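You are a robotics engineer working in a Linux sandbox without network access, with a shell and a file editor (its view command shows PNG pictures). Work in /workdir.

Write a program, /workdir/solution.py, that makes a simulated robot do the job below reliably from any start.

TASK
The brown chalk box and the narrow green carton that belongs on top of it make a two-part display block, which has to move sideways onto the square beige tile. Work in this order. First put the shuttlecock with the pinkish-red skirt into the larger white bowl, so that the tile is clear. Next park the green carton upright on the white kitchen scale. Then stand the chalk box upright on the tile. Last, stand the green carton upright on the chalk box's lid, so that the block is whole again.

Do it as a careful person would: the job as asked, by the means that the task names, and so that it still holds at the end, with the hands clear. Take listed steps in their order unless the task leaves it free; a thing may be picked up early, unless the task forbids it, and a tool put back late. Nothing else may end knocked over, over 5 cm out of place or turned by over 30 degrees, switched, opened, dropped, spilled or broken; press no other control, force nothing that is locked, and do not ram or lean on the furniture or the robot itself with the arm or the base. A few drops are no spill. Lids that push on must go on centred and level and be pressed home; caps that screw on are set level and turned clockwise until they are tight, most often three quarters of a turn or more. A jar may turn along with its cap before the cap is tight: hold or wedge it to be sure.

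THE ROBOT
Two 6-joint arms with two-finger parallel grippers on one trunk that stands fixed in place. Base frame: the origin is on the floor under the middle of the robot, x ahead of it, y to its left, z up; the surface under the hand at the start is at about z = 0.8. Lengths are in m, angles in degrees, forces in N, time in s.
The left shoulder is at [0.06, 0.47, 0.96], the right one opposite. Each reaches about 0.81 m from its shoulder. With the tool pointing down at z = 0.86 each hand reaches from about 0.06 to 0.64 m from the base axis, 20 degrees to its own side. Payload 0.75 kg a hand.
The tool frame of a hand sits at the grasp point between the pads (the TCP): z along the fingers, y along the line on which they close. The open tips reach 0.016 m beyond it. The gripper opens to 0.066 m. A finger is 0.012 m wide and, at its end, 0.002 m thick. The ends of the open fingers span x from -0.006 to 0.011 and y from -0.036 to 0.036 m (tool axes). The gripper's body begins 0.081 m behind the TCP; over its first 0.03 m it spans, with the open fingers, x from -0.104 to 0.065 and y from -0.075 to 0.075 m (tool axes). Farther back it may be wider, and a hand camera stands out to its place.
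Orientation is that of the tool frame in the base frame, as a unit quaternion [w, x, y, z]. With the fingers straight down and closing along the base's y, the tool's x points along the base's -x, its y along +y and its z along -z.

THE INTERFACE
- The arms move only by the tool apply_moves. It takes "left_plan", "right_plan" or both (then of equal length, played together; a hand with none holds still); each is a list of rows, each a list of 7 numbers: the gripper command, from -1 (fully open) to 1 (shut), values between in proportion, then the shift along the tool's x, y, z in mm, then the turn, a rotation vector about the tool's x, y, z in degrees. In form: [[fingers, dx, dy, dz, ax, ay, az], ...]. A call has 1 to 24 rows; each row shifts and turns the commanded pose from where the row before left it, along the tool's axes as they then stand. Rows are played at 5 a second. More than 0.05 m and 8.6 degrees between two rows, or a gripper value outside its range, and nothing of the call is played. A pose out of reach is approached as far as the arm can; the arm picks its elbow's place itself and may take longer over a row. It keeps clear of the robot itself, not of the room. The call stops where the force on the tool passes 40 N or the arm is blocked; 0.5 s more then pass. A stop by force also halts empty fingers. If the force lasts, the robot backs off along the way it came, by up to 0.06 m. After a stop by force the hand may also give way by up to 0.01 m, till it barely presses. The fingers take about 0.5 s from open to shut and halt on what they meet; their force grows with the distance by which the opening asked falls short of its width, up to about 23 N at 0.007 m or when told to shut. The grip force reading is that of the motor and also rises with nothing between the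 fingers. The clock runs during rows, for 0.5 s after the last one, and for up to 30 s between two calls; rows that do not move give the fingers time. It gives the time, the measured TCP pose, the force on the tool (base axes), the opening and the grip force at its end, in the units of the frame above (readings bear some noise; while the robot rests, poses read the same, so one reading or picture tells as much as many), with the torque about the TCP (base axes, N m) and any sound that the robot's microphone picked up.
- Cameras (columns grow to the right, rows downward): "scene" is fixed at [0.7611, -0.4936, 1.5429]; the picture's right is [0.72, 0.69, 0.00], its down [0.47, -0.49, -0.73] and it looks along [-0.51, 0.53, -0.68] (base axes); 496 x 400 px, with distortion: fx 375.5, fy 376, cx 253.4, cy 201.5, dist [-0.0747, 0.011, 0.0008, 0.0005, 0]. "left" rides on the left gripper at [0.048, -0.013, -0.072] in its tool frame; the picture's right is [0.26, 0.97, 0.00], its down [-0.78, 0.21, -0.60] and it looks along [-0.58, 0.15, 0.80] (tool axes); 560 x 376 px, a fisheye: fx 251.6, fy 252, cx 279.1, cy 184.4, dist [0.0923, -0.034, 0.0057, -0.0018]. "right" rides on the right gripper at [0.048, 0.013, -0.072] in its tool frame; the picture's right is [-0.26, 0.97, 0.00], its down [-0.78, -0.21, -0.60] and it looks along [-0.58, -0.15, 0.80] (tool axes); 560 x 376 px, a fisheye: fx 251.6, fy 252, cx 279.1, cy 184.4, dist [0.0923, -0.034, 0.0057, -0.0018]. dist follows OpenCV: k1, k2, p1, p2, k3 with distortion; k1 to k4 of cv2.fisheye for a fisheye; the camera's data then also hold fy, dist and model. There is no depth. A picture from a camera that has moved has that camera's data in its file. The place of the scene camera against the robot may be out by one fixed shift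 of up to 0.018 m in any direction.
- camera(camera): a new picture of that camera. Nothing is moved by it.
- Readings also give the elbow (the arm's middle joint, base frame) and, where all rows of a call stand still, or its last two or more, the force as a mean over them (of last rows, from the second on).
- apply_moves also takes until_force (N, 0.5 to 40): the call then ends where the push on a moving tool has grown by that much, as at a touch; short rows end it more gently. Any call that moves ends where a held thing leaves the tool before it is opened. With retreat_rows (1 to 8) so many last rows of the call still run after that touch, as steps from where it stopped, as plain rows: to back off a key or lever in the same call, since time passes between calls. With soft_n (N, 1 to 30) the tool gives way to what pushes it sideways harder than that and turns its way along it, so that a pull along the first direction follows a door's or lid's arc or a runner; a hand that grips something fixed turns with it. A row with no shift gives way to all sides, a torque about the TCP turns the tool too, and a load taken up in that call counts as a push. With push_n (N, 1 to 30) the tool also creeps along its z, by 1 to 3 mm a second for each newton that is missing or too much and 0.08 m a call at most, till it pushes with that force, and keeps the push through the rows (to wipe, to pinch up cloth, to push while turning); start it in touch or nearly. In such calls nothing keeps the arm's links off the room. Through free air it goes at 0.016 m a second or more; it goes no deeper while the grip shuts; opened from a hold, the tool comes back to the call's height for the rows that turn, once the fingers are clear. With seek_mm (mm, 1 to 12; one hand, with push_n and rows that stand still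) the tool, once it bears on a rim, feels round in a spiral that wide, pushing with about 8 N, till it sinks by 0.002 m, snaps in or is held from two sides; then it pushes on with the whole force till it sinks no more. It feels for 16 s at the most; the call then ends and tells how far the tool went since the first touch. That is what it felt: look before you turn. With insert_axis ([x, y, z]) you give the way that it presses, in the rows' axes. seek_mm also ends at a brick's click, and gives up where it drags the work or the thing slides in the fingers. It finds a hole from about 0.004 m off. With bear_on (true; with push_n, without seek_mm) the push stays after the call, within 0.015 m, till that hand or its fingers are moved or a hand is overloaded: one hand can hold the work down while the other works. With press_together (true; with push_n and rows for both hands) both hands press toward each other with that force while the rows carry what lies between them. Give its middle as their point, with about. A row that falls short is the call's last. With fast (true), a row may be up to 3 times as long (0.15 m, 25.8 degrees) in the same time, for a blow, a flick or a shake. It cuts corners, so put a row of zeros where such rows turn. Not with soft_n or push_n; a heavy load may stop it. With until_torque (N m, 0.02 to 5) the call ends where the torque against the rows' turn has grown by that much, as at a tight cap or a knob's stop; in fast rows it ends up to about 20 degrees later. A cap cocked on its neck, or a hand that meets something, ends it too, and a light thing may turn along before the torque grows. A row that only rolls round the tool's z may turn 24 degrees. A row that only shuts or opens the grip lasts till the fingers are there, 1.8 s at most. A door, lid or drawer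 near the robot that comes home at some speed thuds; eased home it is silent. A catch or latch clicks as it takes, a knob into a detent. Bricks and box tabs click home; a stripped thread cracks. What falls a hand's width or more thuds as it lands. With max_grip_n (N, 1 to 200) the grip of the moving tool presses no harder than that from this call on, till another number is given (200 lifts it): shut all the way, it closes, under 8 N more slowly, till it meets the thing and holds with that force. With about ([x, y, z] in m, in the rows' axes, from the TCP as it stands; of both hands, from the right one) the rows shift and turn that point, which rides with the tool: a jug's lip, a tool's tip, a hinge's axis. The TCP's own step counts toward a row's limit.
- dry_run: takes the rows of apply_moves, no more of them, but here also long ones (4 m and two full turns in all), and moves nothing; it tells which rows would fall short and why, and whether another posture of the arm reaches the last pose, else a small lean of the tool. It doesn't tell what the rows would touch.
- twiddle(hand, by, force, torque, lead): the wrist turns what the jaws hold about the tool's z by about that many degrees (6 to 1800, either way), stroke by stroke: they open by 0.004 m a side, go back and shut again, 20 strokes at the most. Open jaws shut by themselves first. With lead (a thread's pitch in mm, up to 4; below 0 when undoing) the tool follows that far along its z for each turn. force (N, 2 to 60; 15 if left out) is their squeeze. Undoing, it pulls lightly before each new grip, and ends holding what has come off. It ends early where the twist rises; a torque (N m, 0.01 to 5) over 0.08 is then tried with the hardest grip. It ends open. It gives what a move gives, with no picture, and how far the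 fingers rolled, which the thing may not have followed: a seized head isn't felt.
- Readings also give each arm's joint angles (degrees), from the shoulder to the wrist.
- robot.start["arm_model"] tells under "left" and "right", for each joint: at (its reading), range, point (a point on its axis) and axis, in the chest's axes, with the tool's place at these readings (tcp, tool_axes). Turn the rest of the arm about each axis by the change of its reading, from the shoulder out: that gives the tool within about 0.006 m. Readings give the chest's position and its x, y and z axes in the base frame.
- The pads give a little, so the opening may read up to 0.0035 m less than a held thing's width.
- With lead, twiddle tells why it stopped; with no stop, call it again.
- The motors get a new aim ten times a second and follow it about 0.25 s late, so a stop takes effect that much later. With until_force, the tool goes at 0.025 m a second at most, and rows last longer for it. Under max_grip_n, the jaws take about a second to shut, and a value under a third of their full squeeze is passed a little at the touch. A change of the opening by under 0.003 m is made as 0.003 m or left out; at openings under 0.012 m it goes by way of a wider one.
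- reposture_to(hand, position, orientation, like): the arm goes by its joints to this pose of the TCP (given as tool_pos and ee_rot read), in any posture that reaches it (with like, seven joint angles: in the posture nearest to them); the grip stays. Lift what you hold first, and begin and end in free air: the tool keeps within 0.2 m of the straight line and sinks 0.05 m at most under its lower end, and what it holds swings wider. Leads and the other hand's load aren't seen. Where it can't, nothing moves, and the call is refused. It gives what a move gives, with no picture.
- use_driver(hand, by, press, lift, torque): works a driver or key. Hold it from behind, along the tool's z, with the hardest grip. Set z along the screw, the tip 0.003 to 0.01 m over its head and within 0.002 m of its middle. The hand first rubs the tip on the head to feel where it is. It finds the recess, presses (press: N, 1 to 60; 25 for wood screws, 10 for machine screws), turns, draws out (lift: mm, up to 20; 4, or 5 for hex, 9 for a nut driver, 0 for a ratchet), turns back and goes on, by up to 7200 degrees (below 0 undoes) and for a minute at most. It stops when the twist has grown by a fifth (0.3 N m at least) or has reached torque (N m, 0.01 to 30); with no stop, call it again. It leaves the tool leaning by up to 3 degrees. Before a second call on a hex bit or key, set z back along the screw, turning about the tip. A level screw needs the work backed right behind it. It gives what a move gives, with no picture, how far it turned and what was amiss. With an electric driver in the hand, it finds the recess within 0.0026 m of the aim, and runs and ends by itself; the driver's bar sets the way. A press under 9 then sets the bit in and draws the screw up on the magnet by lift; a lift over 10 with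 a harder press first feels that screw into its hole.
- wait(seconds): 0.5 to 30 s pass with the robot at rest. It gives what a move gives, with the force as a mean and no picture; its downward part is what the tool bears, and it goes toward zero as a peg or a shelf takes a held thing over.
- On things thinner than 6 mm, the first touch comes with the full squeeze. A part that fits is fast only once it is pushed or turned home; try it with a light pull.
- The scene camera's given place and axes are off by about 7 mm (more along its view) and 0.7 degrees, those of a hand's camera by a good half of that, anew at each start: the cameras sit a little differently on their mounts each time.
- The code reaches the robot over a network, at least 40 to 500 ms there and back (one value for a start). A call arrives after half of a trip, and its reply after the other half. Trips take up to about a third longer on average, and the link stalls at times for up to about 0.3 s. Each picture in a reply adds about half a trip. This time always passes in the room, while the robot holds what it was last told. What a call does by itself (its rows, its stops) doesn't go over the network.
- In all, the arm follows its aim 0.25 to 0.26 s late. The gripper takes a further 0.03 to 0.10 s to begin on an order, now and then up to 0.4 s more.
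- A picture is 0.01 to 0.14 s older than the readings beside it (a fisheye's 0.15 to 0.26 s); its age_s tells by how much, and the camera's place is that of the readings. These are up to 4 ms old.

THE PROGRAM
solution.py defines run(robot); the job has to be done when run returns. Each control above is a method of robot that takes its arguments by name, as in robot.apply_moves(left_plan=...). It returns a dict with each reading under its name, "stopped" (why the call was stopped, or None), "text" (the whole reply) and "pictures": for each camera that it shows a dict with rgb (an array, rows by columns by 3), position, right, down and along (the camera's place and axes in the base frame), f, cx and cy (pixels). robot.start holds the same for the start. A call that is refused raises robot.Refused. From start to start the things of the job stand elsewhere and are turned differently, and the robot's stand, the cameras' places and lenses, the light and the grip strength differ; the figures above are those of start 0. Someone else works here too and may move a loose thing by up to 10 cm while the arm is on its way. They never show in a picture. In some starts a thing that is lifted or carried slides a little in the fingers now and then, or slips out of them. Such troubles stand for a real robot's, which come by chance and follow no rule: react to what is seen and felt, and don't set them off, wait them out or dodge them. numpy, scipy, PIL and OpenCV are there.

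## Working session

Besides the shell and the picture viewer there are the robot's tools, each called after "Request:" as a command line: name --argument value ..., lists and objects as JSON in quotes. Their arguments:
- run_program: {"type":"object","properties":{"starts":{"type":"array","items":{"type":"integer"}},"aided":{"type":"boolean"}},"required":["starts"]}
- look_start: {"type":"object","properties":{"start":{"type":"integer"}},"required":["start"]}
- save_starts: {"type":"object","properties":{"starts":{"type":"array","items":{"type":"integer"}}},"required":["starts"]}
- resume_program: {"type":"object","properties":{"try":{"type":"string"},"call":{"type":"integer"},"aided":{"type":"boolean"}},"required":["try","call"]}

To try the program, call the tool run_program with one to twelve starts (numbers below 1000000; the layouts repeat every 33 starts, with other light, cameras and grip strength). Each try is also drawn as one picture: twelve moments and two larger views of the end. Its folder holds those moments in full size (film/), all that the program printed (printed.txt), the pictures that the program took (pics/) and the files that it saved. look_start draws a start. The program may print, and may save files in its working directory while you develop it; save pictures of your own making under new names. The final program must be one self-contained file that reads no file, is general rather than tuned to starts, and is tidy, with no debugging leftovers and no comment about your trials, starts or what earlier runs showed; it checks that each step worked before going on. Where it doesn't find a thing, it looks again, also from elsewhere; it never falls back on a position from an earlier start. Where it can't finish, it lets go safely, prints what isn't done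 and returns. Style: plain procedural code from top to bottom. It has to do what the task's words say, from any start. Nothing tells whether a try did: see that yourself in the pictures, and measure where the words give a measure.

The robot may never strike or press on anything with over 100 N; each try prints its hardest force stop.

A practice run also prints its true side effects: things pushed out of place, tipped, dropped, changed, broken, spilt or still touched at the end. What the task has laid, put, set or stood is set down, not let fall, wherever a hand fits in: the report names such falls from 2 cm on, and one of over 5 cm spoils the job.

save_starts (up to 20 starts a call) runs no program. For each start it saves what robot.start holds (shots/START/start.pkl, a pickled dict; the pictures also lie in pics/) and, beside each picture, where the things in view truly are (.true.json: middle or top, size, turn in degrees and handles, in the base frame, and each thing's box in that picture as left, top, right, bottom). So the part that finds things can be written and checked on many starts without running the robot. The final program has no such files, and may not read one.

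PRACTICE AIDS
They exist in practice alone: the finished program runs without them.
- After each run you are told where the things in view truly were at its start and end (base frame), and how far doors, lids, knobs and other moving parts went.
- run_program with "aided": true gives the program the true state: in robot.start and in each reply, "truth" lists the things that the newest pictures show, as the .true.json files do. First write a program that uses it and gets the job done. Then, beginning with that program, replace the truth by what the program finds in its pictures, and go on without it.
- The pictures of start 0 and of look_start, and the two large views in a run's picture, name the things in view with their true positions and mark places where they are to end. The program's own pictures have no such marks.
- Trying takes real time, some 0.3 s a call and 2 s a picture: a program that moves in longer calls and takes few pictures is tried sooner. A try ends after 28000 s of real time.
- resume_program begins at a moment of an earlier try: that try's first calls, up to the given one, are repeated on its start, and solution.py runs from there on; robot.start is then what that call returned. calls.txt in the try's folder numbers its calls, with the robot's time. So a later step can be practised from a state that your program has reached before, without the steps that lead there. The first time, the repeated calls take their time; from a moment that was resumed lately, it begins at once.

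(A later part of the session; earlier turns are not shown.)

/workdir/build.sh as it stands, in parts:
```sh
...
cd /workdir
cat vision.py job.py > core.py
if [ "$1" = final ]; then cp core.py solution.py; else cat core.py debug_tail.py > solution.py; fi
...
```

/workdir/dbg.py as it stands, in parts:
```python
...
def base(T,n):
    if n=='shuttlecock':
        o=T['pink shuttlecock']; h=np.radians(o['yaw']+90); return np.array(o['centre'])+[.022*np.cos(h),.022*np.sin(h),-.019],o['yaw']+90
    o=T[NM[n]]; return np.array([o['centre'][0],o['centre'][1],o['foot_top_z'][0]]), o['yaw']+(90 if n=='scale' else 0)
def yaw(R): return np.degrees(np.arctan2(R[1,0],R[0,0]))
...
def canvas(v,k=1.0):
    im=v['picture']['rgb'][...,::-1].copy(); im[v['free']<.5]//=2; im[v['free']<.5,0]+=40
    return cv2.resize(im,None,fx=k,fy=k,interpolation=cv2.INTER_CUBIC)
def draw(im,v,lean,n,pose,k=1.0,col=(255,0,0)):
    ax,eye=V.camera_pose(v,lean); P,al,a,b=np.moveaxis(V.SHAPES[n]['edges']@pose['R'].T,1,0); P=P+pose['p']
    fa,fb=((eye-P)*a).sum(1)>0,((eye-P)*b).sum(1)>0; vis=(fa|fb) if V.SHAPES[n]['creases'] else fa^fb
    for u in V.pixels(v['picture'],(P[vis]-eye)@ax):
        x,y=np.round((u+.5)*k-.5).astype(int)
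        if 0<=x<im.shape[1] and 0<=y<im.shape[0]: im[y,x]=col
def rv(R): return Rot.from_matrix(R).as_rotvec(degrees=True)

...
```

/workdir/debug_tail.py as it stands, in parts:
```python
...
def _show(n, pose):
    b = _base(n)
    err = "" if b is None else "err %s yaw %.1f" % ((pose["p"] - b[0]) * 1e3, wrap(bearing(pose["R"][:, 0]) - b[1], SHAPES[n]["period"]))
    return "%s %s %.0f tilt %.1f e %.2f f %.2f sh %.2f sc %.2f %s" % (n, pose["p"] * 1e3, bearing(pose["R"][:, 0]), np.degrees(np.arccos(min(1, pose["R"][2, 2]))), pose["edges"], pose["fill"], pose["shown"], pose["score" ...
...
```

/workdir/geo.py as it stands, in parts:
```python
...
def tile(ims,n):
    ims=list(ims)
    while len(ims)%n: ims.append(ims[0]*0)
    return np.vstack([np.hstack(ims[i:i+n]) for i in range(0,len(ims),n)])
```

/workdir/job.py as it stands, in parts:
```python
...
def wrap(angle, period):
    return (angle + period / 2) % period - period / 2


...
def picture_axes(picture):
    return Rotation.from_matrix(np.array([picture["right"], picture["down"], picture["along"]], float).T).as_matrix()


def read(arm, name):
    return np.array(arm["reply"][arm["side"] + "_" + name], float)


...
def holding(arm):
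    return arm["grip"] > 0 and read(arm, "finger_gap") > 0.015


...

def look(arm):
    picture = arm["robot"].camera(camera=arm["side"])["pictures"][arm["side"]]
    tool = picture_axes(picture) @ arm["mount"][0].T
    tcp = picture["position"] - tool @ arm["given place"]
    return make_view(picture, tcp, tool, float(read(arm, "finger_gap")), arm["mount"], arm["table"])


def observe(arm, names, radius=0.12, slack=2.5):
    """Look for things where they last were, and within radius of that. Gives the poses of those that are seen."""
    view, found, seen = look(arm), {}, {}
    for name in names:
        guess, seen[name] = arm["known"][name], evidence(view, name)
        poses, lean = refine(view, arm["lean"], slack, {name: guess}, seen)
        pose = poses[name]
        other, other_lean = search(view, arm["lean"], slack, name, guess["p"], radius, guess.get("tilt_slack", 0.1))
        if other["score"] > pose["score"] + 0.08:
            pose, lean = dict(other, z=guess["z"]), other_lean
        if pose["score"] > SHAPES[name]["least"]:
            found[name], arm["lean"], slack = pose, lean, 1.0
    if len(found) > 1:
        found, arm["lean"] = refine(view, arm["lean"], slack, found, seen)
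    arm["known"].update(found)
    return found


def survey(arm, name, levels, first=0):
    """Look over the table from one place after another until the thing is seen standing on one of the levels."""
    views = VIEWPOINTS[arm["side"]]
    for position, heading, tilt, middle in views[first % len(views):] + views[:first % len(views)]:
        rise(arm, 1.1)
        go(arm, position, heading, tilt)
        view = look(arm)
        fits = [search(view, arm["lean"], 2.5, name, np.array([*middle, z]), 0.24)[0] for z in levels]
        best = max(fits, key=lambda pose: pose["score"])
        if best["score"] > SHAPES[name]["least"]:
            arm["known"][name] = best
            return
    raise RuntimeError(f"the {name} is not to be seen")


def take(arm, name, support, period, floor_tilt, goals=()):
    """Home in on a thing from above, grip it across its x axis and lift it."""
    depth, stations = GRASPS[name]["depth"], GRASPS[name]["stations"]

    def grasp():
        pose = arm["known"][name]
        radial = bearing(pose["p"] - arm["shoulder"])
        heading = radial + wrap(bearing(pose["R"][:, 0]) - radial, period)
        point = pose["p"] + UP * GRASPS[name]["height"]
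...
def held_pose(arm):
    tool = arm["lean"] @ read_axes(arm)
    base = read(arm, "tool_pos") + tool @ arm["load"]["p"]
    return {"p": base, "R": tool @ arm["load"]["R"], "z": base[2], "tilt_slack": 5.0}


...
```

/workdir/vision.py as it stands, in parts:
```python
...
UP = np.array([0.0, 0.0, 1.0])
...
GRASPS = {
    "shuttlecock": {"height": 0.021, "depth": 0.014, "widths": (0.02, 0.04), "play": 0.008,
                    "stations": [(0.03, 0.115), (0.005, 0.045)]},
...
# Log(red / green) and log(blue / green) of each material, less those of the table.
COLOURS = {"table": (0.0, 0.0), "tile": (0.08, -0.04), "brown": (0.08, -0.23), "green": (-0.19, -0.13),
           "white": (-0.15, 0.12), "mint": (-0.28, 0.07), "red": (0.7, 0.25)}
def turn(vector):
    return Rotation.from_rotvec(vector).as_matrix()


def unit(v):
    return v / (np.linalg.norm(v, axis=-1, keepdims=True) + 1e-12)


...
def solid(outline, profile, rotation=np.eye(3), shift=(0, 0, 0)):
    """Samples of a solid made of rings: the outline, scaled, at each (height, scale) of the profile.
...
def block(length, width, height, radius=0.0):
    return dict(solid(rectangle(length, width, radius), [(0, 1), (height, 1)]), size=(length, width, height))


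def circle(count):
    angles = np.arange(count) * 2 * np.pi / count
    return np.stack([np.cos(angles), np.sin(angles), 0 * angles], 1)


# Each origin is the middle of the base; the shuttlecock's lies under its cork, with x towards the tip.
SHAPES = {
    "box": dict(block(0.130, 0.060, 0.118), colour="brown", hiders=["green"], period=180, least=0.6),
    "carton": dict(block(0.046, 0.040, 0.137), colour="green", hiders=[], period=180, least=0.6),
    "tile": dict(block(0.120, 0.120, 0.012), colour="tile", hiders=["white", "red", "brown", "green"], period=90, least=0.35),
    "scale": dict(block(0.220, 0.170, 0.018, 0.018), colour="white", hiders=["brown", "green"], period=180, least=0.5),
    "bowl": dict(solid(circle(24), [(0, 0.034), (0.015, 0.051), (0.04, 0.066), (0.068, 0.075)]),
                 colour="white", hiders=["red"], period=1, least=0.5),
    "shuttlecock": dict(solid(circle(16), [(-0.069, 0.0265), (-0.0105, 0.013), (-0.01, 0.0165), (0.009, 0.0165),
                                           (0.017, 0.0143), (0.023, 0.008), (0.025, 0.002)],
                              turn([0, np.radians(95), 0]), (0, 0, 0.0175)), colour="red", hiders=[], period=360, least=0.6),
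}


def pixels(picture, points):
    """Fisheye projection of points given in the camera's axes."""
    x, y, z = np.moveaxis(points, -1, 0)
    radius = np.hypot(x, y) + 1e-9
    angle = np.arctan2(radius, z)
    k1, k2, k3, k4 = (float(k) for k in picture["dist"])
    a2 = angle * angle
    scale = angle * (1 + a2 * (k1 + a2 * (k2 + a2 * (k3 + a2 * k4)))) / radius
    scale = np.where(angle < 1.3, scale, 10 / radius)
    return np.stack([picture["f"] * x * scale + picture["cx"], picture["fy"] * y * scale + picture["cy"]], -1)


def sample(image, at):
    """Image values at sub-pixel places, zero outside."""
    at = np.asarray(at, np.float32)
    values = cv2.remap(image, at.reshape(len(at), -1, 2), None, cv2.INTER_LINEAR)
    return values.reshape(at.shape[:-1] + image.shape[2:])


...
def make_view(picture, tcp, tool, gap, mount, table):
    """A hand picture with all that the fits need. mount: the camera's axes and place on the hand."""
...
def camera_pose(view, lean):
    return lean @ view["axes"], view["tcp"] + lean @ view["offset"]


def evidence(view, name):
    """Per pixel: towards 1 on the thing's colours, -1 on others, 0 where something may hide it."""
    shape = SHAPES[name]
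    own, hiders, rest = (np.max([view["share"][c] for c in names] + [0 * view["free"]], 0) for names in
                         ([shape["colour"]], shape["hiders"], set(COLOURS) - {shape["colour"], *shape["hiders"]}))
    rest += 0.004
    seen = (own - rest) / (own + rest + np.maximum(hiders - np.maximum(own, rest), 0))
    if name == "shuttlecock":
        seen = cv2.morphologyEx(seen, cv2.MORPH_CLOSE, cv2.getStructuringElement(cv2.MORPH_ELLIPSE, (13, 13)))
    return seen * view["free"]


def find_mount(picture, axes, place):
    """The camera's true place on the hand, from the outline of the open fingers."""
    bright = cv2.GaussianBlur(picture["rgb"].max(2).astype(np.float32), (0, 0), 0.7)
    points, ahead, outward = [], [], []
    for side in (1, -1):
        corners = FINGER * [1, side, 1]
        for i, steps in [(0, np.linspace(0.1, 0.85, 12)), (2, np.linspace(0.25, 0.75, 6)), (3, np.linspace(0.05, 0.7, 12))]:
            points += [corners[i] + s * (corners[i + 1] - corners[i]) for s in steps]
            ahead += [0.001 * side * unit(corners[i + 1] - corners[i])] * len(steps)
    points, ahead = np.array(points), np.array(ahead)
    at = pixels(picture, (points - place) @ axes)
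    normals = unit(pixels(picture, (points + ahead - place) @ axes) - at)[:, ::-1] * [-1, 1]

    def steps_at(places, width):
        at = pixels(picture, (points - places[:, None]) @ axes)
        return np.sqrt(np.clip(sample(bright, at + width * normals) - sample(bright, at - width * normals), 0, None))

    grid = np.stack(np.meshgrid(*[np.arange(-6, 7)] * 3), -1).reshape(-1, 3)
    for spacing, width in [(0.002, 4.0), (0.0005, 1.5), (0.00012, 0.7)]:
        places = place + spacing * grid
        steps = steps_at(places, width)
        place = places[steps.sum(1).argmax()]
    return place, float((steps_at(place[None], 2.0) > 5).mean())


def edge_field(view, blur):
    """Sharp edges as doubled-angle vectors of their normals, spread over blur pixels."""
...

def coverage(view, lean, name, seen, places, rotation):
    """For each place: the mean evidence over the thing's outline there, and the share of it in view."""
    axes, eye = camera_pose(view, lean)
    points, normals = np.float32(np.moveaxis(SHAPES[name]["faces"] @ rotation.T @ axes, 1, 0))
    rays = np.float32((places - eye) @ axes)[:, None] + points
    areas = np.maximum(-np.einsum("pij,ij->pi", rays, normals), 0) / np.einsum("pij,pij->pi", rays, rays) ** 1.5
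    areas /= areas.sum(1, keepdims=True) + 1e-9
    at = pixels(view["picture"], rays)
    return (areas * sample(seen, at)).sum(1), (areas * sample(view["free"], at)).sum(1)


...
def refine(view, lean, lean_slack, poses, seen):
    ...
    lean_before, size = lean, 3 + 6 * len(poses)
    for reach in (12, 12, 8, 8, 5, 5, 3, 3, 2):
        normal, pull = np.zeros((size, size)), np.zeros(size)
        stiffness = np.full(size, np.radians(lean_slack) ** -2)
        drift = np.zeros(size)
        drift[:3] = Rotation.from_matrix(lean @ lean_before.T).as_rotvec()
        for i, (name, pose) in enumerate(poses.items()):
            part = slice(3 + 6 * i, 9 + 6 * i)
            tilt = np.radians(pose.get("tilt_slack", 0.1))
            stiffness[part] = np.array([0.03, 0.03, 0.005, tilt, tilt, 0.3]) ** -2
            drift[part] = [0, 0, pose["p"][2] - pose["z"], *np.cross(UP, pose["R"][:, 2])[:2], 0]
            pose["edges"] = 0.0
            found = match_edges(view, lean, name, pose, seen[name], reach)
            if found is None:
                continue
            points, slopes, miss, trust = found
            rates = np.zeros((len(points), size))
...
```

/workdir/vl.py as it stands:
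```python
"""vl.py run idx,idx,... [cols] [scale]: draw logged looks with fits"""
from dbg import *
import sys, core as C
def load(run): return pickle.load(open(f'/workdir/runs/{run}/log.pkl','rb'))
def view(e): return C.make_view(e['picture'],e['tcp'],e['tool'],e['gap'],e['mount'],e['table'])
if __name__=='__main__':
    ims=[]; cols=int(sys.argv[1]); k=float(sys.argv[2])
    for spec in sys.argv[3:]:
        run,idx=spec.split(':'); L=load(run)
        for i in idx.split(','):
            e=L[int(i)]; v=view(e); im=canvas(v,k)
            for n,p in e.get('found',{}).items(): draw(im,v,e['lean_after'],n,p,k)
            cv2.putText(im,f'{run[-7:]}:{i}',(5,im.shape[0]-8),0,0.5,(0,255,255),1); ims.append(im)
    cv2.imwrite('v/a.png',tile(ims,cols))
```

View /workdir/v/a.png

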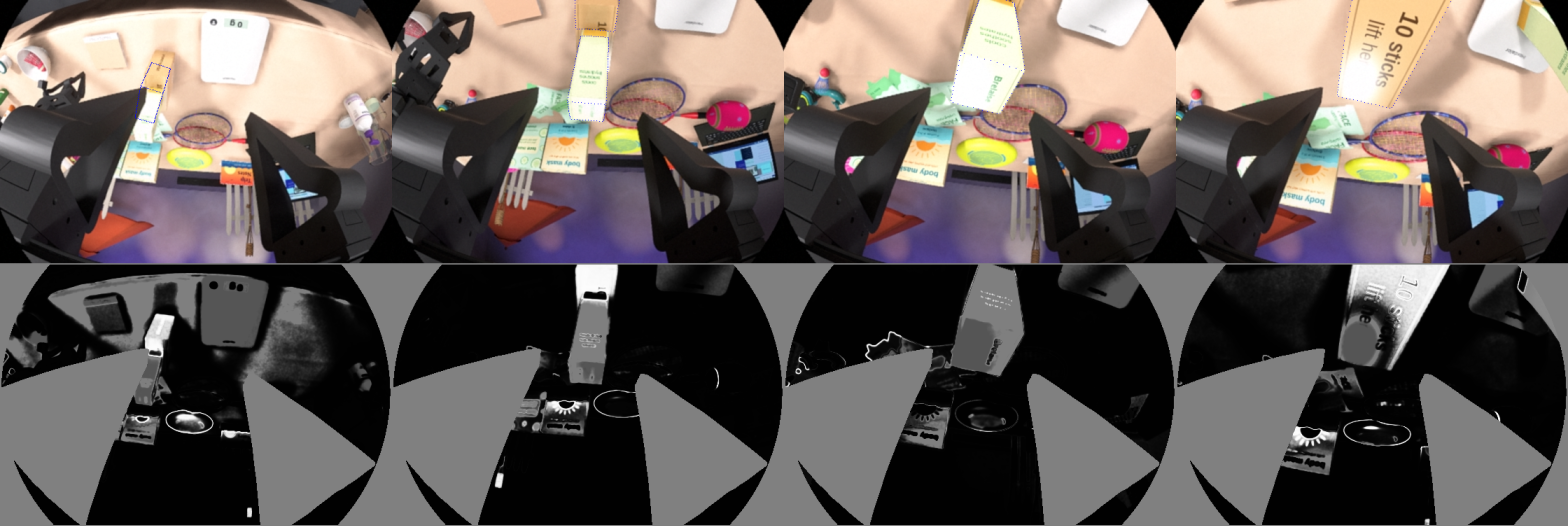

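```bash
cd /workdir && cp vision.py vision_v1.py && python3 - <<'EOF'
s=open('vision.py').read()
a=s.index('# Each origin is the middle'); b=s.index('def pixels(')
s=s[:a]+'''# Each origin is the middle of the base; the shuttlecock's lies under its cork, with x towards the tip.
# colours: its own; hiders: those of things that may be in front of it; period: of its symmetry; least: fit accepted.
SHAPES = {
    "box": dict(block(0.130, 0.060, 0.118), colours=["brown"], hiders=["green"], period=180, least=0.6),
    "carton": dict(block(0.046, 0.040, 0.137), colours=["green"], hiders=[], period=180, least=0.6),
    "tile": dict(block(0.120, 0.120, 0.012), colours=["table", "white"], hiders=["red", "brown"], period=90, least=0.9),
    "scale": dict(block(0.220, 0.170, 0.018, 0.018), colours=["white"], hiders=["brown", "green"], period=180, least=0.6),
    "bowl": dict(solid(circle(24), [(0, 0.034), (0.015, 0.051), (0.04, 0.066), (0.068, 0.075)]),
                 colours=["white"], hiders=["red"], period=1, least=0.6),
    "shuttlecock": dict(solid(circle(16), [(-0.069, 0.0265), (-0.0105, 0.013), (-0.01, 0.0165), (0.009, 0.0165),
                                           (0.017, 0.0143), (0.023, 0.008), (0.025, 0.002)],
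                              turn([0, np.radians(95), 0]), (0, 0, 0.0175)),
                        colours=["red"], hiders=[], period=360, least=0.7),
}


'''+s[b:]
a=s.index('def evidence('); b=s.index('def find_mount(')
s=s[:a]+'''def without(view, lean, name, pose):
    """The view with the part that a thing hides left out."""
    axes, eye = camera_pose(view, lean)
    at = pixels(view["picture"], (SHAPES[name]["edges"][:, 0] @ pose["R"].T + pose["p"] - eye) @ axes)
    hull, free = cv2.convexHull(np.int32(at)), view["free"].copy()
    cv2.fillPoly(free, [hull], 0)
    cv2.polylines(free, [hull], True, 0, 7)
    return dict(view, free=free)


def aspect(view, name):
    """The view with evidence for one thing: towards 1 on its colours, -1 on others, 0 where it may be hidden."""
    shape = SHAPES[name]
    own, hiders, rest = (np.max([view["share"][c] for c in names] + [0 * view["free"]], 0) for names in
                         (shape["colours"], shape["hiders"], set(COLOURS) - {*shape["colours"], *shape["hiders"]}))
    rest += 0.004
    seen = (own - rest) / (own + rest + np.maximum(hiders - np.maximum(own, rest), 0))
    if name == "shuttlecock":
        seen = cv2.morphologyEx(seen, cv2.MORPH_CLOSE, cv2.getStructuringElement(cv2.MORPH_ELLIPSE, (13, 13)))
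    return dict(view, name=name, seen=seen * view["free"])


'''+s[b:]
a=s.index('def coverage(')
s=s[:a]+'''def coverage(view, lean, places, rotation):
    """For each place: the mean evidence within the thing's outline there, and the share of it in view."""
    axes, eye = camera_pose(view, lean)
    points, normals = np.float32(np.moveaxis(SHAPES[view["name"]]["faces"] @ rotation.T @ axes, 1, 0))
    rays = np.float32((places - eye) @ axes)[:, None] + points
    areas = np.maximum(-np.einsum("pij,ij->pi", rays, normals), 0) / np.einsum("pij,pij->pi", rays, rays) ** 1.5
    areas /= areas.sum(1, keepdims=True) + 1e-9
    at = pixels(view["picture"], rays)
    return (areas * sample(view["seen"], at)).sum(1), (areas * sample(view["free"], at)).sum(1)


def outline_score(view, lean, field, places, rotation):
    """For each place: how well the picture's edges follow the thing's outline there."""
    axes, eye = camera_pose(view, lean)
    edges = SHAPES[view["name"]]["edges"]
    points, along, first, second = np.float32(np.moveaxis(edges[::len(edges) // 110 + 1] @ rotation.T @ axes, 1, 0))
    rays = np.float32((places - eye) @ axes)[:, None] + points
    outline = np.einsum("pij,ij->pi", rays, first) * np.einsum("pij,ij->pi", rays, second) < 0
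    place, edge = np.nonzero(outline)
    at = pixels(view["picture"], rays[outline])
    tx, ty = unit(pixels(view["picture"], rays[outline] + 0.002 * along[edge]) - at).T
    found = sample(field, np.resize(at, (len(at) // 1000 + 1, 1000, 2))).reshape(-1, 2)[:len(at)]
    scores = found[:, 0] * (ty * ty - tx * tx) - found[:, 1] * 2 * tx * ty
    return np.bincount(place, scores, len(places)) / (outline.sum(1) + 1)


def match_edges(view, lean, pose, reach):
    """Seek the picture's edges within reach pixels of the thing's visible edges."""
    axes, eye = camera_pose(view, lean)
    shape = SHAPES[view["name"]]
    points, along, first, second = np.moveaxis(shape["edges"] @ pose["R"].T, 1, 0)
    points = points + pose["p"]
    facing = np.array([(unit(eye - points) * n).sum(1) for n in (first, second)])
    outline = (facing.max(0) > 0) & (facing.min(0) < 0.04)
    keep = outline | ((facing.min(0) > 0.15) & shape["creases"])
    at = pixels(view["picture"], (points - eye) @ axes)
    keep &= sample(view["free"], at[None])[0] > 0.99
    if keep.sum() < 5:
        return None
    points, along, at, outline, away = points[keep], along[keep], at[keep], outline[keep], (first + second)[keep]
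    slopes = np.stack([pixels(view["picture"], (points + 1e-5 * e - eye) @ axes) - at for e in np.eye(3)], 2) / 1e-5
    tangents = unit(np.einsum("nij,nj->ni", slopes, along))
    normals = tangents[:, ::-1] * [1, -1]
    normals *= np.sign(np.einsum("ni,nij,nj->n", normals, slopes, away))[:, None]
    offsets = np.arange(-reach - 3, reach + 3.1, 0.5)
    lines = at[:, None] + normals[:, None] * offsets[:, None]
    profile = np.mean([sample(view["contrast"], lines + s * tangents[:, None]) for s in (-2, 0, 2)], 0)
    inside, free = sample(view["seen"], lines), sample(view["free"], lines)
    step = np.linalg.norm(profile[:, 8:-4] - profile[:, 4:-8], axis=2) * (np.minimum(free[:, :-12], free[:, 12:]) > 0.99)
    by_colour = outline[:, None] & ("table" not in shape["colours"])
    strength = np.sqrt(step) * np.where(by_colour, np.clip((inside[:, :-12] - inside[:, 12:]) / 2, 0.15, 1), 0.6)
    offsets = offsets[6:-6]
    peak = np.zeros(step.shape, bool)
    peak[:, 1:-1] = (step[:, 1:-1] >= step[:, :-2]) & (step[:, 1:-1] > step[:, 2:]) & (step[:, 1:-1] > 0.15)
    best = np.argmax(strength * peak * np.exp(-0.5 * (offsets / reach) ** 2), 1).clip(1, len(offsets) - 2)
    rows = np.arange(len(best))
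    before, top, after = (step[rows, best + k] for k in (-1, 0, 1))
    miss = offsets[best] + 0.25 * (before - after) / np.minimum(before - 2 * top + after, -1e-6) * peak[rows, best]
    trust = np.minimum(strength[rows, best] / 0.6, 1) * peak[rows, best]
    return points, np.einsum("ni,nij->nj", normals, slopes), miss, trust


def refine(views, lean, lean_slack, poses):
    """Fit poses, one for each aspect of a picture, and the hand's lean to the picture's edges.

    A pose has a place p and axes R. It keeps upright and near the base height z, less strictly if it is held.
    """
    poses = [dict(pose) for pose in poses]
    lean_before, size = lean, 3 + 6 * len(poses)
    for reach in (12, 12, 8, 8, 5, 5, 3, 3, 2):
        normal, pull = np.zeros((size, size)), np.zeros(size)
        stiffness = np.full(size, np.radians(lean_slack) ** -2)
        drift = np.zeros(size)
        drift[:3] = Rotation.from_matrix(lean @ lean_before.T).as_rotvec()
        for i, (view, pose) in enumerate(zip(views, poses)):
            part = slice(3 + 6 * i, 9 + 6 * i)
            lift, tilt = (0.025, 0.07) if pose.get("held") else (0.005, 0.002)
            stiffness[part] = np.array([0.03, 0.03, lift, tilt, tilt, 0.3]) ** -2
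            drift[part] = [0, 0, pose["p"][2] - pose["z"], *np.cross(UP, pose["R"][:, 2])[:2], 0]
            pose["edges"] = 0.0
            found = match_edges(view, lean, pose, reach)
            if found is None:
                continue
            points, slopes, miss, trust = found
            rates = np.zeros((len(points), size))
            rates[:, :3] = -np.cross(points - view["tcp"], slopes)
            rates[:, part] = np.hstack([slopes, np.cross(points - pose["p"], slopes)])
            weights = trust / (1 + (2.5 * miss / reach) ** 2) / max(1.5, reach / 2) ** 2
            normal += rates.T @ (rates * weights[:, None])
            pull += rates.T @ (weights * miss)
            pose["edges"] = float(np.mean(trust * (np.abs(miss) < 1.3)))
        change = np.linalg.solve(normal + np.diag(stiffness), pull - stiffness * drift)
        lean = turn(change[:3]) @ lean
        for pose, step in zip(poses, change[3:].reshape(-1, 6)):
            pose["p"], pose["R"] = pose["p"] + step[:3], turn(step[3:]) @ pose["R"]
    for view, pose in zip(views, poses):
        fill, shown = coverage(view, lean, pose["p"][None], pose["R"])
        pose["shown"], pose["fill"] = float(shown[0]), float(fill[0] / (shown[0] + 1e-6))
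        pose["match"] = (pose["edges"] + 0.4 * pose["fill"]) * min(pose["shown"] / 0.35, 1)
        pose["score"] = pose["match"] + 0.5 * pose["shown"]
    return poses, lean


def search(view, lean, lean_slack, guess, radius):
    """The best fit of a thing within radius of a guess, and the lean with it. A fit next to the guess is preferred."""
    shape = SHAPES[view["name"]]
    steps = np.arange(-radius, radius + 1e-6, 0.01)
    places = guess["p"] + np.array([[x, y, 0] for x in steps for y in steps if np.hypot(x, y) < radius + 0.005])
    middle = guess["p"] + UP * shape["faces"][:, 0, 2].mean()
    field = edge_field(view, min(1.5 / np.linalg.norm(middle - camera_pose(view, lean)[1]), 10.0))
    soft = dict(view, seen=cv2.GaussianBlur(view["seen"], (0, 0), 2.0))
    rotations = [turn(UP * np.radians(yaw)) for yaw in range(0, shape["period"], 10)]
    scores = np.array([coverage(soft, lean, places, r)[0] + outline_score(view, lean, field, places, r) for r in rotations])

    def fit(place, rotation):
        poses, fitted = refine([view], lean, lean_slack, [dict(guess, p=place, R=rotation)])
        return poses[0], fitted

    def merit(result):
        return result[0]["score"] + 0.1 * (np.linalg.norm(result[0]["p"] - guess["p"]) < 0.025)

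    fits = [fit(guess["p"], guess["R"])]
    for _ in range(10):
        k, i = np.unravel_index(scores.argmax(), scores.shape)
        fits.append(fit(places[i], rotations[k]))
        scores[np.ix_(np.arange(k - 1, k + 2) % len(scores), np.linalg.norm(places - places[i], axis=1) < 0.016)] = -9
    best = max(fits, key=merit)[0]
    fits += [fit(best["p"], turn(UP * np.radians(yaw)) @ best["R"]) for yaw in (-12, 0, 12, 90)]
    return max(fits, key=merit)
'''
s=s.replace('"table": (0.0, 0.0), "tile": (0.08, -0.04), ','"table": (0.02, -0.01), ')
open('vision.py','w').write(s)

j=open('job.py').read()
a=j.index('def look('); b=j.index('def take(')
j=j[:a]+'''def look(arm):
    picture = arm["robot"].camera(camera=arm["side"])["pictures"][arm["side"]]
    tool = picture_axes(picture) @ arm["mount"][0].T
    tcp = picture["position"] - tool @ arm["given place"]
    view = make_view(picture, tcp, tool, float(read(arm, "finger_gap")), arm["mount"], arm["table"])
    return without(view, arm["lean"], arm["load"]["name"], held_pose(arm)) if holding(arm) else view


def locate(view, lean, slack, guesses, radius):
    """The poses of those things, given from front to back, that are seen within radius of their guesses."""
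    views, poses, fitted = [], [], lean
    for name, guess in guesses.items():
        own = aspect(view, name)
        pose, leaning = search(own, lean, slack, guess, radius)
        if pose["match"] > SHAPES[name]["least"]:
            views, poses, fitted = views + [own], poses + [pose], leaning
            view = without(view, leaning, name, pose)
    if len(poses) > 1:
        poses, fitted = refine(views, fitted, slack, poses)
    return {own["name"]: pose for own, pose in zip(views, poses)}, fitted


def observe(arm, names, slack=2.5):
    """Look for things around where they last were. slack: by how many degrees the hand's lean may have changed."""
    found, arm["lean"] = locate(look(arm), arm["lean"], slack, {name: arm["known"][name] for name in names}, 0.12)
    arm["known"].update(found)
    return found


'''+j[j.index('def survey('):b]+j[b:]
open('job.py','w').write(j)
EOF
cat vision.py job.py > core.py
cat > rp.py <<'EOF'
"""rp.py run[:idx,...] ... replay locate on logged looks"""
from vl import *
import os
def yawerr(n,p,y): return wrap(yaw(p['R'])-y,C.SHAPES[n]['period'])
def tbase(T,n):
    b,y=base(T,n)
    return (b,y+13) if n=='shuttlecock' else (b,y)
ORDER=['carton','shuttlecock','box','bowl','scale','tile']
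def replay(e):
    v=view(e)
    if e.get('load'): v=C.without(v,e['lean'],*e['load'])
    names=sorted(e['names'],key=ORDER.index)
    if e.get('survey'):
        n=names[0]; g={n:{'p':np.array([*e.get('middle',(.40,.22) if e['side']=='left' else (.38,-.17)),e['found'][n]['z']]),'R':np.eye(3),'z':e['found'][n]['z']}}
        return v,names,C.locate(v,e['lean'],2.5,g,.24)
    g={n:dict(e['known'][n],held=e['known'][n].get('held') or e['known'][n].get('tilt_slack',0)>1) for n in names}
    return v,names,C.locate(v,e['lean'],e.get('slack',2.5),g,.12)
if __name__=='__main__':
    ims=[]
    only=os.environ.get('ONLY')
    for n in C.SHAPES: C.SHAPES[n]['least']=0.2 if os.environ.get('ALL') else C.SHAPES[n]['least']
    for spec in sys.argv[1:]:
        run,_,idx=spec.partition(':'); L=load(run)
        for i in ([int(i) for i in idx.split(',')] if idx else range(len(L))):
            e=L[i]
            if 'names' not in e or (only and only not in e['names']): continue
            t0=time.time(); v,names,(found,lean)=replay(e); im=canvas(v)
            for n in names:
                if n not in found: print(run[-7:],i,e['side'][0],n,'MISSING'); continue
                p=found[n]; b,y=tbase(e['T'],n); draw(im,v,lean,n,p)
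                print(run[-7:],i,e['side'][0],'%6s'%n[:6],(p['p']-b)*1e3,'yaw %.1f'%yawerr(n,p,y),'tilt %.0f'%np.degrees(np.arccos(min(1,p['R'][2,2]))),'lean',rv(lean)[:2],'e %.2f f %.2f sh %.2f m %.2f t %.1f'%(p['edges'],p['fill'],p['shown'],p['match'],time.time()-t0))
            cv2.putText(im,f'{run[-7:]}:{i}',(5,366),0,0.5,(0,255,255),1); ims.append(im)
    if len(ims)<=12: cv2.imwrite('v/a.png',tile(ims,min(3,len(ims))))
EOF
ALL=1 python3 rp.py 004_start1 004_start0:0,1,8,9,10,11,12,13,14,15,16,19,20,21,22,23,44,45,46
```

```text
_start1 0 r   bowl [-23.    5.   -2.8] yaw -0.3 tilt 0 lean [-2.6 -1.8] e 1.00 f 0.73 sh 1.00 m 1.29 t 0.4
_start1 1 r shuttl [-17.7  25.4  -1.7] yaw -3.3 tilt 0 lean [0.3 0.6] e 0.84 f 0.93 sh 1.00 m 1.22 t 1.9
_start1 2 r shuttl [-12.4  13.5  -3.9] yaw -5.3 tilt 0 lean [-0.1  0.9] e 0.81 f 0.98 sh 1.00 m 1.20 t 0.6
_start1 3 r shuttl [-10.1  10.6  -3. ] yaw -5.8 tilt 0 lean [-0.7  2.3] e 0.69 f 0.98 sh 0.87 m 1.09 t 0.6
_start1 4 r shuttl [-8.  10.  -1.3] yaw -6.1 tilt 0 lean [-0.8  2.1] e 0.70 f 0.98 sh 0.90 m 1.10 t 0.6
_start1 5 r   bowl [-22.8  16.6  -0.3] yaw -0.0 tilt 0 lean [-1.3  2.6] e 0.71 f 0.24 sh 0.68 m 0.81 t 0.2
_start1 6 r   bowl [0.7 4.5 1.6] yaw 0.3 tilt 0 lean [-3.8 -0.4] e 0.78 f 0.33 sh 0.70 m 0.91 t 0.2
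_start1 7 r   bowl [1.1 0.4 2.6] yaw -0.4 tilt 0 lean [-4.4 -0.3] e 0.99 f 0.64 sh 0.99 m 1.25 t 0.2
_start1 9 r   tile [-5.6  0.9 -4.5] yaw -6.2 tilt 0 lean [-3.4 -0.4] e 0.83 f 0.73 sh 1.00 m 1.12 t 0.3
_start1 10 r   tile [-1.3  3.9 -2.1] yaw -6.0 tilt 0 lean [-3.  -1.7] e 0.97 f 0.91 sh 1.00 m 1.33 t 0.3
_start1 11 l  scale [-9.2 12.7 -2.8] yaw -0.4 tilt 0 lean [-0.1 -2.5] e 0.91 f 0.29 sh 1.00 m 1.03 t 1.4
_start1 12 l    box [ 13.3 -14.   -3.5] yaw -11.9 tilt 0 lean [-1.8 -5.1] e 0.61 f 0.50 sh 0.91 m 0.81 t 0.8
_start1 13 l carton [13.7  4.3 10.1] yaw -89.6 tilt 0 lean [ 0.6 -0.6] e 0.56 f -0.19 sh 1.00 m 0.49 t 0.5
_start1 13 l    box [-99.6  24.2  -0.1] yaw 0.8 tilt 0 lean [ 0.6 -0.6] e 0.86 f 0.96 sh 0.31 m 1.09 t 0.5
_start1 14 l carton [  6.2   7.9 -13.8] yaw -89.2 tilt 0 lean [-0.1 -3.1] e 0.87 f -0.10 sh 1.00 m 0.83 t 0.6
_start1 14 l    box [-50.1  13.5   1.2] yaw 0.5 tilt 0 lean [-0.1 -3.1] e 0.95 f 0.98 sh 0.03 m 0.11 t 0.6
_start1 15 l carton [ 0.1  6.4 -1.3] yaw -0.0 tilt 0 lean [ 0.3 -3.5] e 0.86 f -0.16 sh 0.99 m 0.79 t 0.3
_start1 16 l  scale [  0.2 -12.1   3.2] yaw -0.1 tilt 0 lean [ 1. -2.] e 0.56 f 0.17 sh 0.96 m 0.63 t 0.5
_start1 17 l  scale [-1.6 -2.6  0.9] yaw 0.8 tilt 0 lean [ 1.4 -2.3] e 0.71 f 0.26 sh 0.51 m 0.82 t 0.5
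_start1 18 l carton [-0.7 -3.4  3.2] yaw -1.2 tilt 0 lean [ 2.5 -1.6] e 0.86 f 0.62 sh 1.00 m 1.11 t 0.7
_start1 18 l  scale [-1.8 -6.8  1.6] yaw -0.4 tilt 0 lean [ 2.5 -1.6] e 0.79 f 0.46 sh 0.77 m 0.98 t 0.7
_start1 19 r   tile [25.7  8.9 -1.2] yaw -5.6 tilt 0 lean [-3.  -1.7] e 0.97 f 0.73 sh 1.00 m 1.26 t 0.3
_start1 20 l    box [ 2.5 12.5 -1.7] yaw 1.8 tilt 0 lean [-0.8 -3.2] e 0.81 f 0.28 sh 1.00 m 0.92 t 0.4
_start1 21 l    box [ 3.4  9.7 -1.9] yaw 1.8 tilt 0 lean [-0.3 -3.4] e 0.86 f 0.08 sh 1.00 m 0.89 t 0.4
_start1 22 l    box [ 1.9  6.  -0.9] yaw 1.9 tilt 0 lean [-0.1 -4.2] e 0.86 f 0.10 sh 0.69 m 0.90 t 0.3
_start1 23 l    box [ 1.4  6.3 -1.5] yaw 1.9 tilt 0 lean [-0.2 -4. ] e 0.89 f 0.22 sh 0.76 m 0.98 t 0.3
_start1 24 l    box [ 2.5  6.3 -1.7] yaw 1.9 tilt 0 lean [-0.6 -3.8] e 0.93 f 0.49 sh 0.85 m 1.13 t 0.3
_start1 25 r    box [26.1 15.  -1.2] yaw -10.8 tilt 3 lean [-2.9 -1. ] e 0.61 f 0.82 sh 1.00 m 0.94 t 0.6
_start1 25 r   tile [21.7 10.  -0.1] yaw -6.0 tilt 0 lean [-2.9 -1. ] e 0.98 f 0.87 sh 0.70 m 1.33 t 0.6
_start1 26 r    box [21.5  6.5 22.9] yaw -10.0 tilt 4 lean [-8.6 -0.3] e 0.41 f 0.32 sh 1.00 m 0.54 t 0.6
_start1 26 r   tile [140.2   6.1   1.3] yaw 28.5 tilt 0 lean [-8.6 -0.3] e 0.26 f 0.99 sh 0.94 m 0.65 t 0.6
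_start0 0 r   bowl [-7.4 -7.3 -2.8] yaw 0.3 tilt 0 lean [0.9 1.9] e 1.00 f 0.86 sh 1.00 m 1.34 t 0.3
_start0 1 r shuttl [ 4.6 -6.1 -1.7] yaw -0.0 tilt 0 lean [0.3 0.3] e 0.87 f 0.91 sh 1.00 m 1.24 t 1.8
_start0 8 r   tile [ 6.  -0.1 -4.6] yaw -0.3 tilt 0 lean [ 2.8 -0.4] e 0.99 f 0.66 sh 0.97 m 1.26 t 0.4
_start0 9 r   tile [ 3.9 -3.4 -4.7] yaw -0.4 tilt 0 lean [ 1.9 -0.1] e 0.91 f 0.97 sh 1.00 m 1.29 t 0.4
_start0 10 r   tile [ 0.8 -7.1 -7.3] yaw -0.7 tilt 0 lean [1.2 1. ] e 0.91 f 0.94 sh 1.00 m 1.29 t 0.6
_start0 11 r   tile [ 5.3 -2.5 -4.8] yaw -0.4 tilt 0 lean [ 2.2 -0.3] e 0.90 f 0.95 sh 1.00 m 1.28 t 0.3
_start0 12 l  scale [14.7 14.6  0.6] yaw 3.4 tilt 0 lean [-0.6 -4.2] e 1.00 f 0.82 sh 1.00 m 1.33 t 1.9
_start0 13 l    box [ 5.4 18.  -7.8] yaw 3.4 tilt 0 lean [ 0.1 -1.6] e 0.70 f 0.30 sh 1.00 m 0.82 t 1.2
_start0 14 l carton [ 5.   9.2 -4.9] yaw 3.8 tilt 0 lean [ 0.6 -2.9] e 0.75 f 0.39 sh 1.00 m 0.90 t 0.9
_start0 14 l    box [ 4.9  9.1 -7.9] yaw 3.8 tilt 0 lean [ 0.6 -2.9] e 0.86 f 0.62 sh 0.76 m 1.11 t 0.9
_start0 15 l carton [ 1.9  7.3 -3.5] yaw 3.5 tilt 0 lean [ 0.7 -2.7] e 0.84 f 0.65 sh 1.00 m 1.10 t 0.9
_start0 15 l    box [ 1.1  8.3 -5.3] yaw 4.0 tilt 0 lean [ 0.7 -2.7] e 0.94 f 0.92 sh 0.50 m 1.31 t 0.9
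_start0 16 l carton [ 1.3  6.6 -3.1] yaw 3.5 tilt 0 lean [ 0.7 -2.8] e 0.85 f 0.56 sh 1.00 m 1.08 t 0.4
_start0 19 l carton [ 6.  -6.9 -8.7] yaw 0.1 tilt 0 lean [-0.8 -3.2] e 0.56 f 0.47 sh 1.00 m 0.75 t 1.0
_start0 19 l  scale [  5.6 -12.2   2.3] yaw 3.0 tilt 0 lean [-0.8 -3.2] e 0.96 f 0.77 sh 0.74 m 1.27 t 1.0
_start0 20 r   tile [-1.5  1.4 -3.3] yaw 0.2 tilt 0 lean [ 1.4 -0.9] e 0.93 f 0.87 sh 1.00 m 1.28 t 0.4
_start0 21 l    box [3.9 1.8 1.1] yaw 3.0 tilt 0 lean [-0.8 -2.9] e 0.73 f -0.02 sh 1.00 m 0.72 t 0.5
_start0 22 l    box [4.1 8.7 3.4] yaw 3.4 tilt 0 lean [-0.7 -3.1] e 0.71 f -0.05 sh 0.71 m 0.69 t 0.4
_start0 23 l    box [5.1 7.2 2.2] yaw 4.3 tilt 0 lean [-1.6 -2.6] e 0.83 f 0.38 sh 0.82 m 0.98 t 0.4
_start0 44 r   tile [ 7.3 10.9 -5. ] yaw -0.7 tilt 0 lean [3.8 0.5] e 0.77 f 0.91 sh 1.00 m 1.13 t 0.6
_start0 45 r   tile [ 4.8 -4.2 -4.8] yaw -0.4 tilt 0 lean [ 1.7 -0.2] e 0.91 f 0.96 sh 1.00 m 1.29 t 0.3
_start0 46 r   tile [-1.6  1.8 -3.9] yaw 0.1 tilt 0 lean [ 1.4 -1. ] e 0.96 f 0.90 sh 1.00 m 1.32 t 0.4
```

```bash
cd /workdir && cat > zoom.py <<'EOF'
"""zoom.py run:idx:x0,y0,x1,y1 ... replayed fits, zoomed"""
from rp import *
ims=[]
for n in C.SHAPES: C.SHAPES[n]['least']=0.2
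for spec in sys.argv[2:]:
    k=float(sys.argv[1]); run,i,box=spec.split(':'); x0,y0,x1,y1=[int(int(a)*k) for a in box.split(',')]
    e=load(run)[int(i)]; v,names,(found,lean)=replay(e); im=canvas(v,k)
    for n,p in found.items(): draw(im,v,lean,n,p,k)
    ims.append(im[y0:y1,x0:x1])
H=max(i.shape[0] for i in ims)
cv2.imwrite('v/a.png',np.hstack([np.pad(i,((0,H-i.shape[0]),(0,4),(0,0))) for i in ims]))
EOF
python3 zoom.py 2.5 004_start1:13:220,0,360,200 004_start1:14:200,0,370,200 004_start0:19:200,0,370,200 004_start1:26:200,20,360,220
```

```text
(no output)
```

View /workdir/v/a.png

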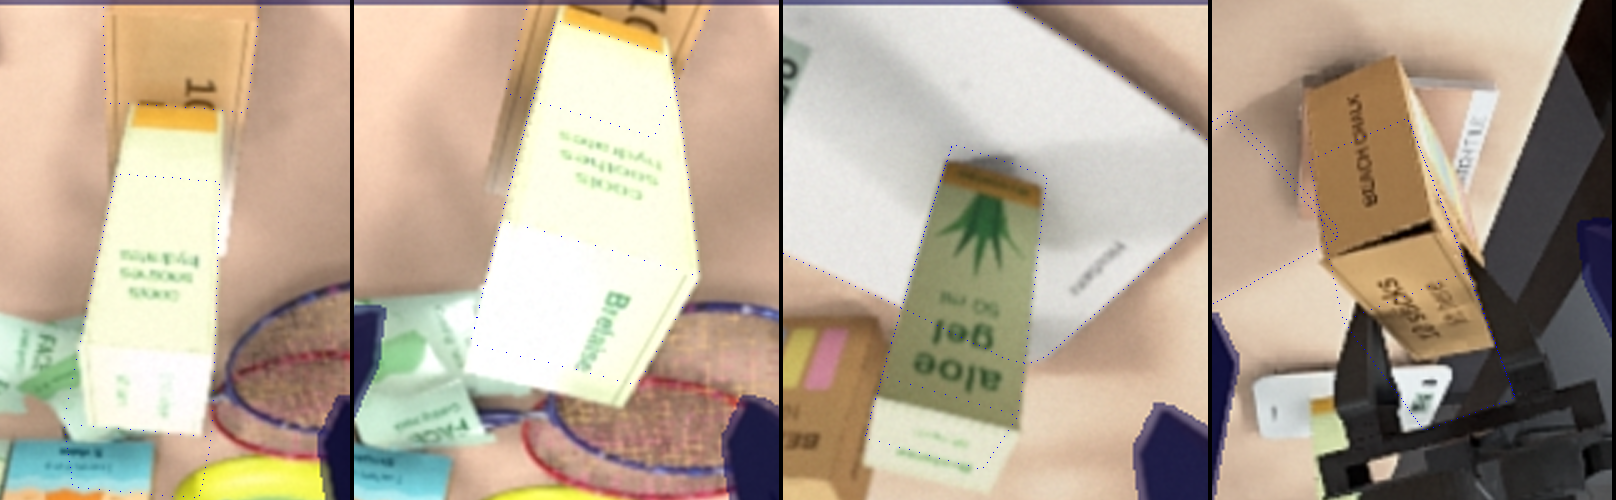

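```bash
cd /workdir && cat > t1.py <<'EOF'
from rp import *
for run,i,n,off in [('004_start1',13,'carton',[2,7,-2]),('004_start1',14,'carton',[1,7,-2]),('004_start0',19,'carton',[6,-5,-3]),('004_start1',26,'box',[23,10,0]),('004_start1',12,'box',[3,10,-3])]:
    e=load(run)[i]; v=C.aspect(view(e),n); b,y=tbase(e['T'],n)
    print(run,i,'guess err',(e['known'].get(n,{'p':b})['p']-b)*1e3,'lean',rv(e['lean']))
    for dy in (0,90):
        g={'p':b+np.array(off)/1e3,'R':C.turn(C.UP*np.radians(y+dy)),'z':b[2],'held':i==26}
        (p,),lean=C.refine([v],e['lean'],2.5,[g])
        print('   ',(p['p']-b)*1e3,'yaw %.1f'%yawerr(n,p,y),rv(lean)[:2],'e %.2f f %.2f sh %.2f m %.2f'%(p['edges'],p['fill'],p['shown'],p['match']))
EOF
python3 t1.py
```

```text
004_start1 13 guess err [ 14.  -15.2  -3. ] lean [0. 0. 0.]
    [-9.3  9.7 -3.5] yaw 0.7 [1.  1.5] e 0.84 f 0.00 sh 1.00 m 0.84
    [23.2  2.6 -7.3] yaw -88.3 [-0.6 -5.9] e 0.86 f 0.03 sh 1.00 m 0.87
004_start1 14 guess err [19.3  3.5 -8.6] lean [-0.4 -4.8  0. ]
    [-1.3  6.2  0.1] yaw 0.8 [-0.  -3.2] e 0.85 f -0.18 sh 1.00 m 0.78
    [  5.7   7.5 -12.5] yaw 89.8 [-0.1 -3. ] e 0.71 f -0.11 sh 1.00 m 0.66
004_start0 19 guess err [ 3.2 -0.4  0. ] lean [ 1.3 -3.9 -0. ]
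    [ 4.1  2.1 -5.8] yaw 3.0 [ 3.7 -1.8] e 0.79 f 0.57 sh 1.00 m 1.02
    [-2.7 15.6 10.1] yaw -88.0 [ 2.9 -2.1] e 0.65 f 0.35 sh 1.00 m 0.79
004_start1 26 guess err [ 1.2 11.3 23.8] lean [-0.5 -1.7 -0.2]
    [26.3 16.3  8.3] yaw -11.6 [-1.9 -1.1] e 0.53 f 0.81 sh 1.00 m 0.85
    [  3.6  39.2 -23.6] yaw 80.5 [ 0.7 -1.1] e 0.39 f 0.09 sh 1.00 m 0.43
004_start1 12 guess err [0. 0. 0.] lean [0. 0. 0.]
    [1.  3.4 6.3] yaw -7.3 [ 1.4 -0.6] e 0.48 f 0.17 sh 0.86 m 0.55
    [-2.8 32.2 -0.3] yaw 80.5 [ 1.3 -0.3] e 0.20 f -0.42 sh 0.89 m 0.04
```

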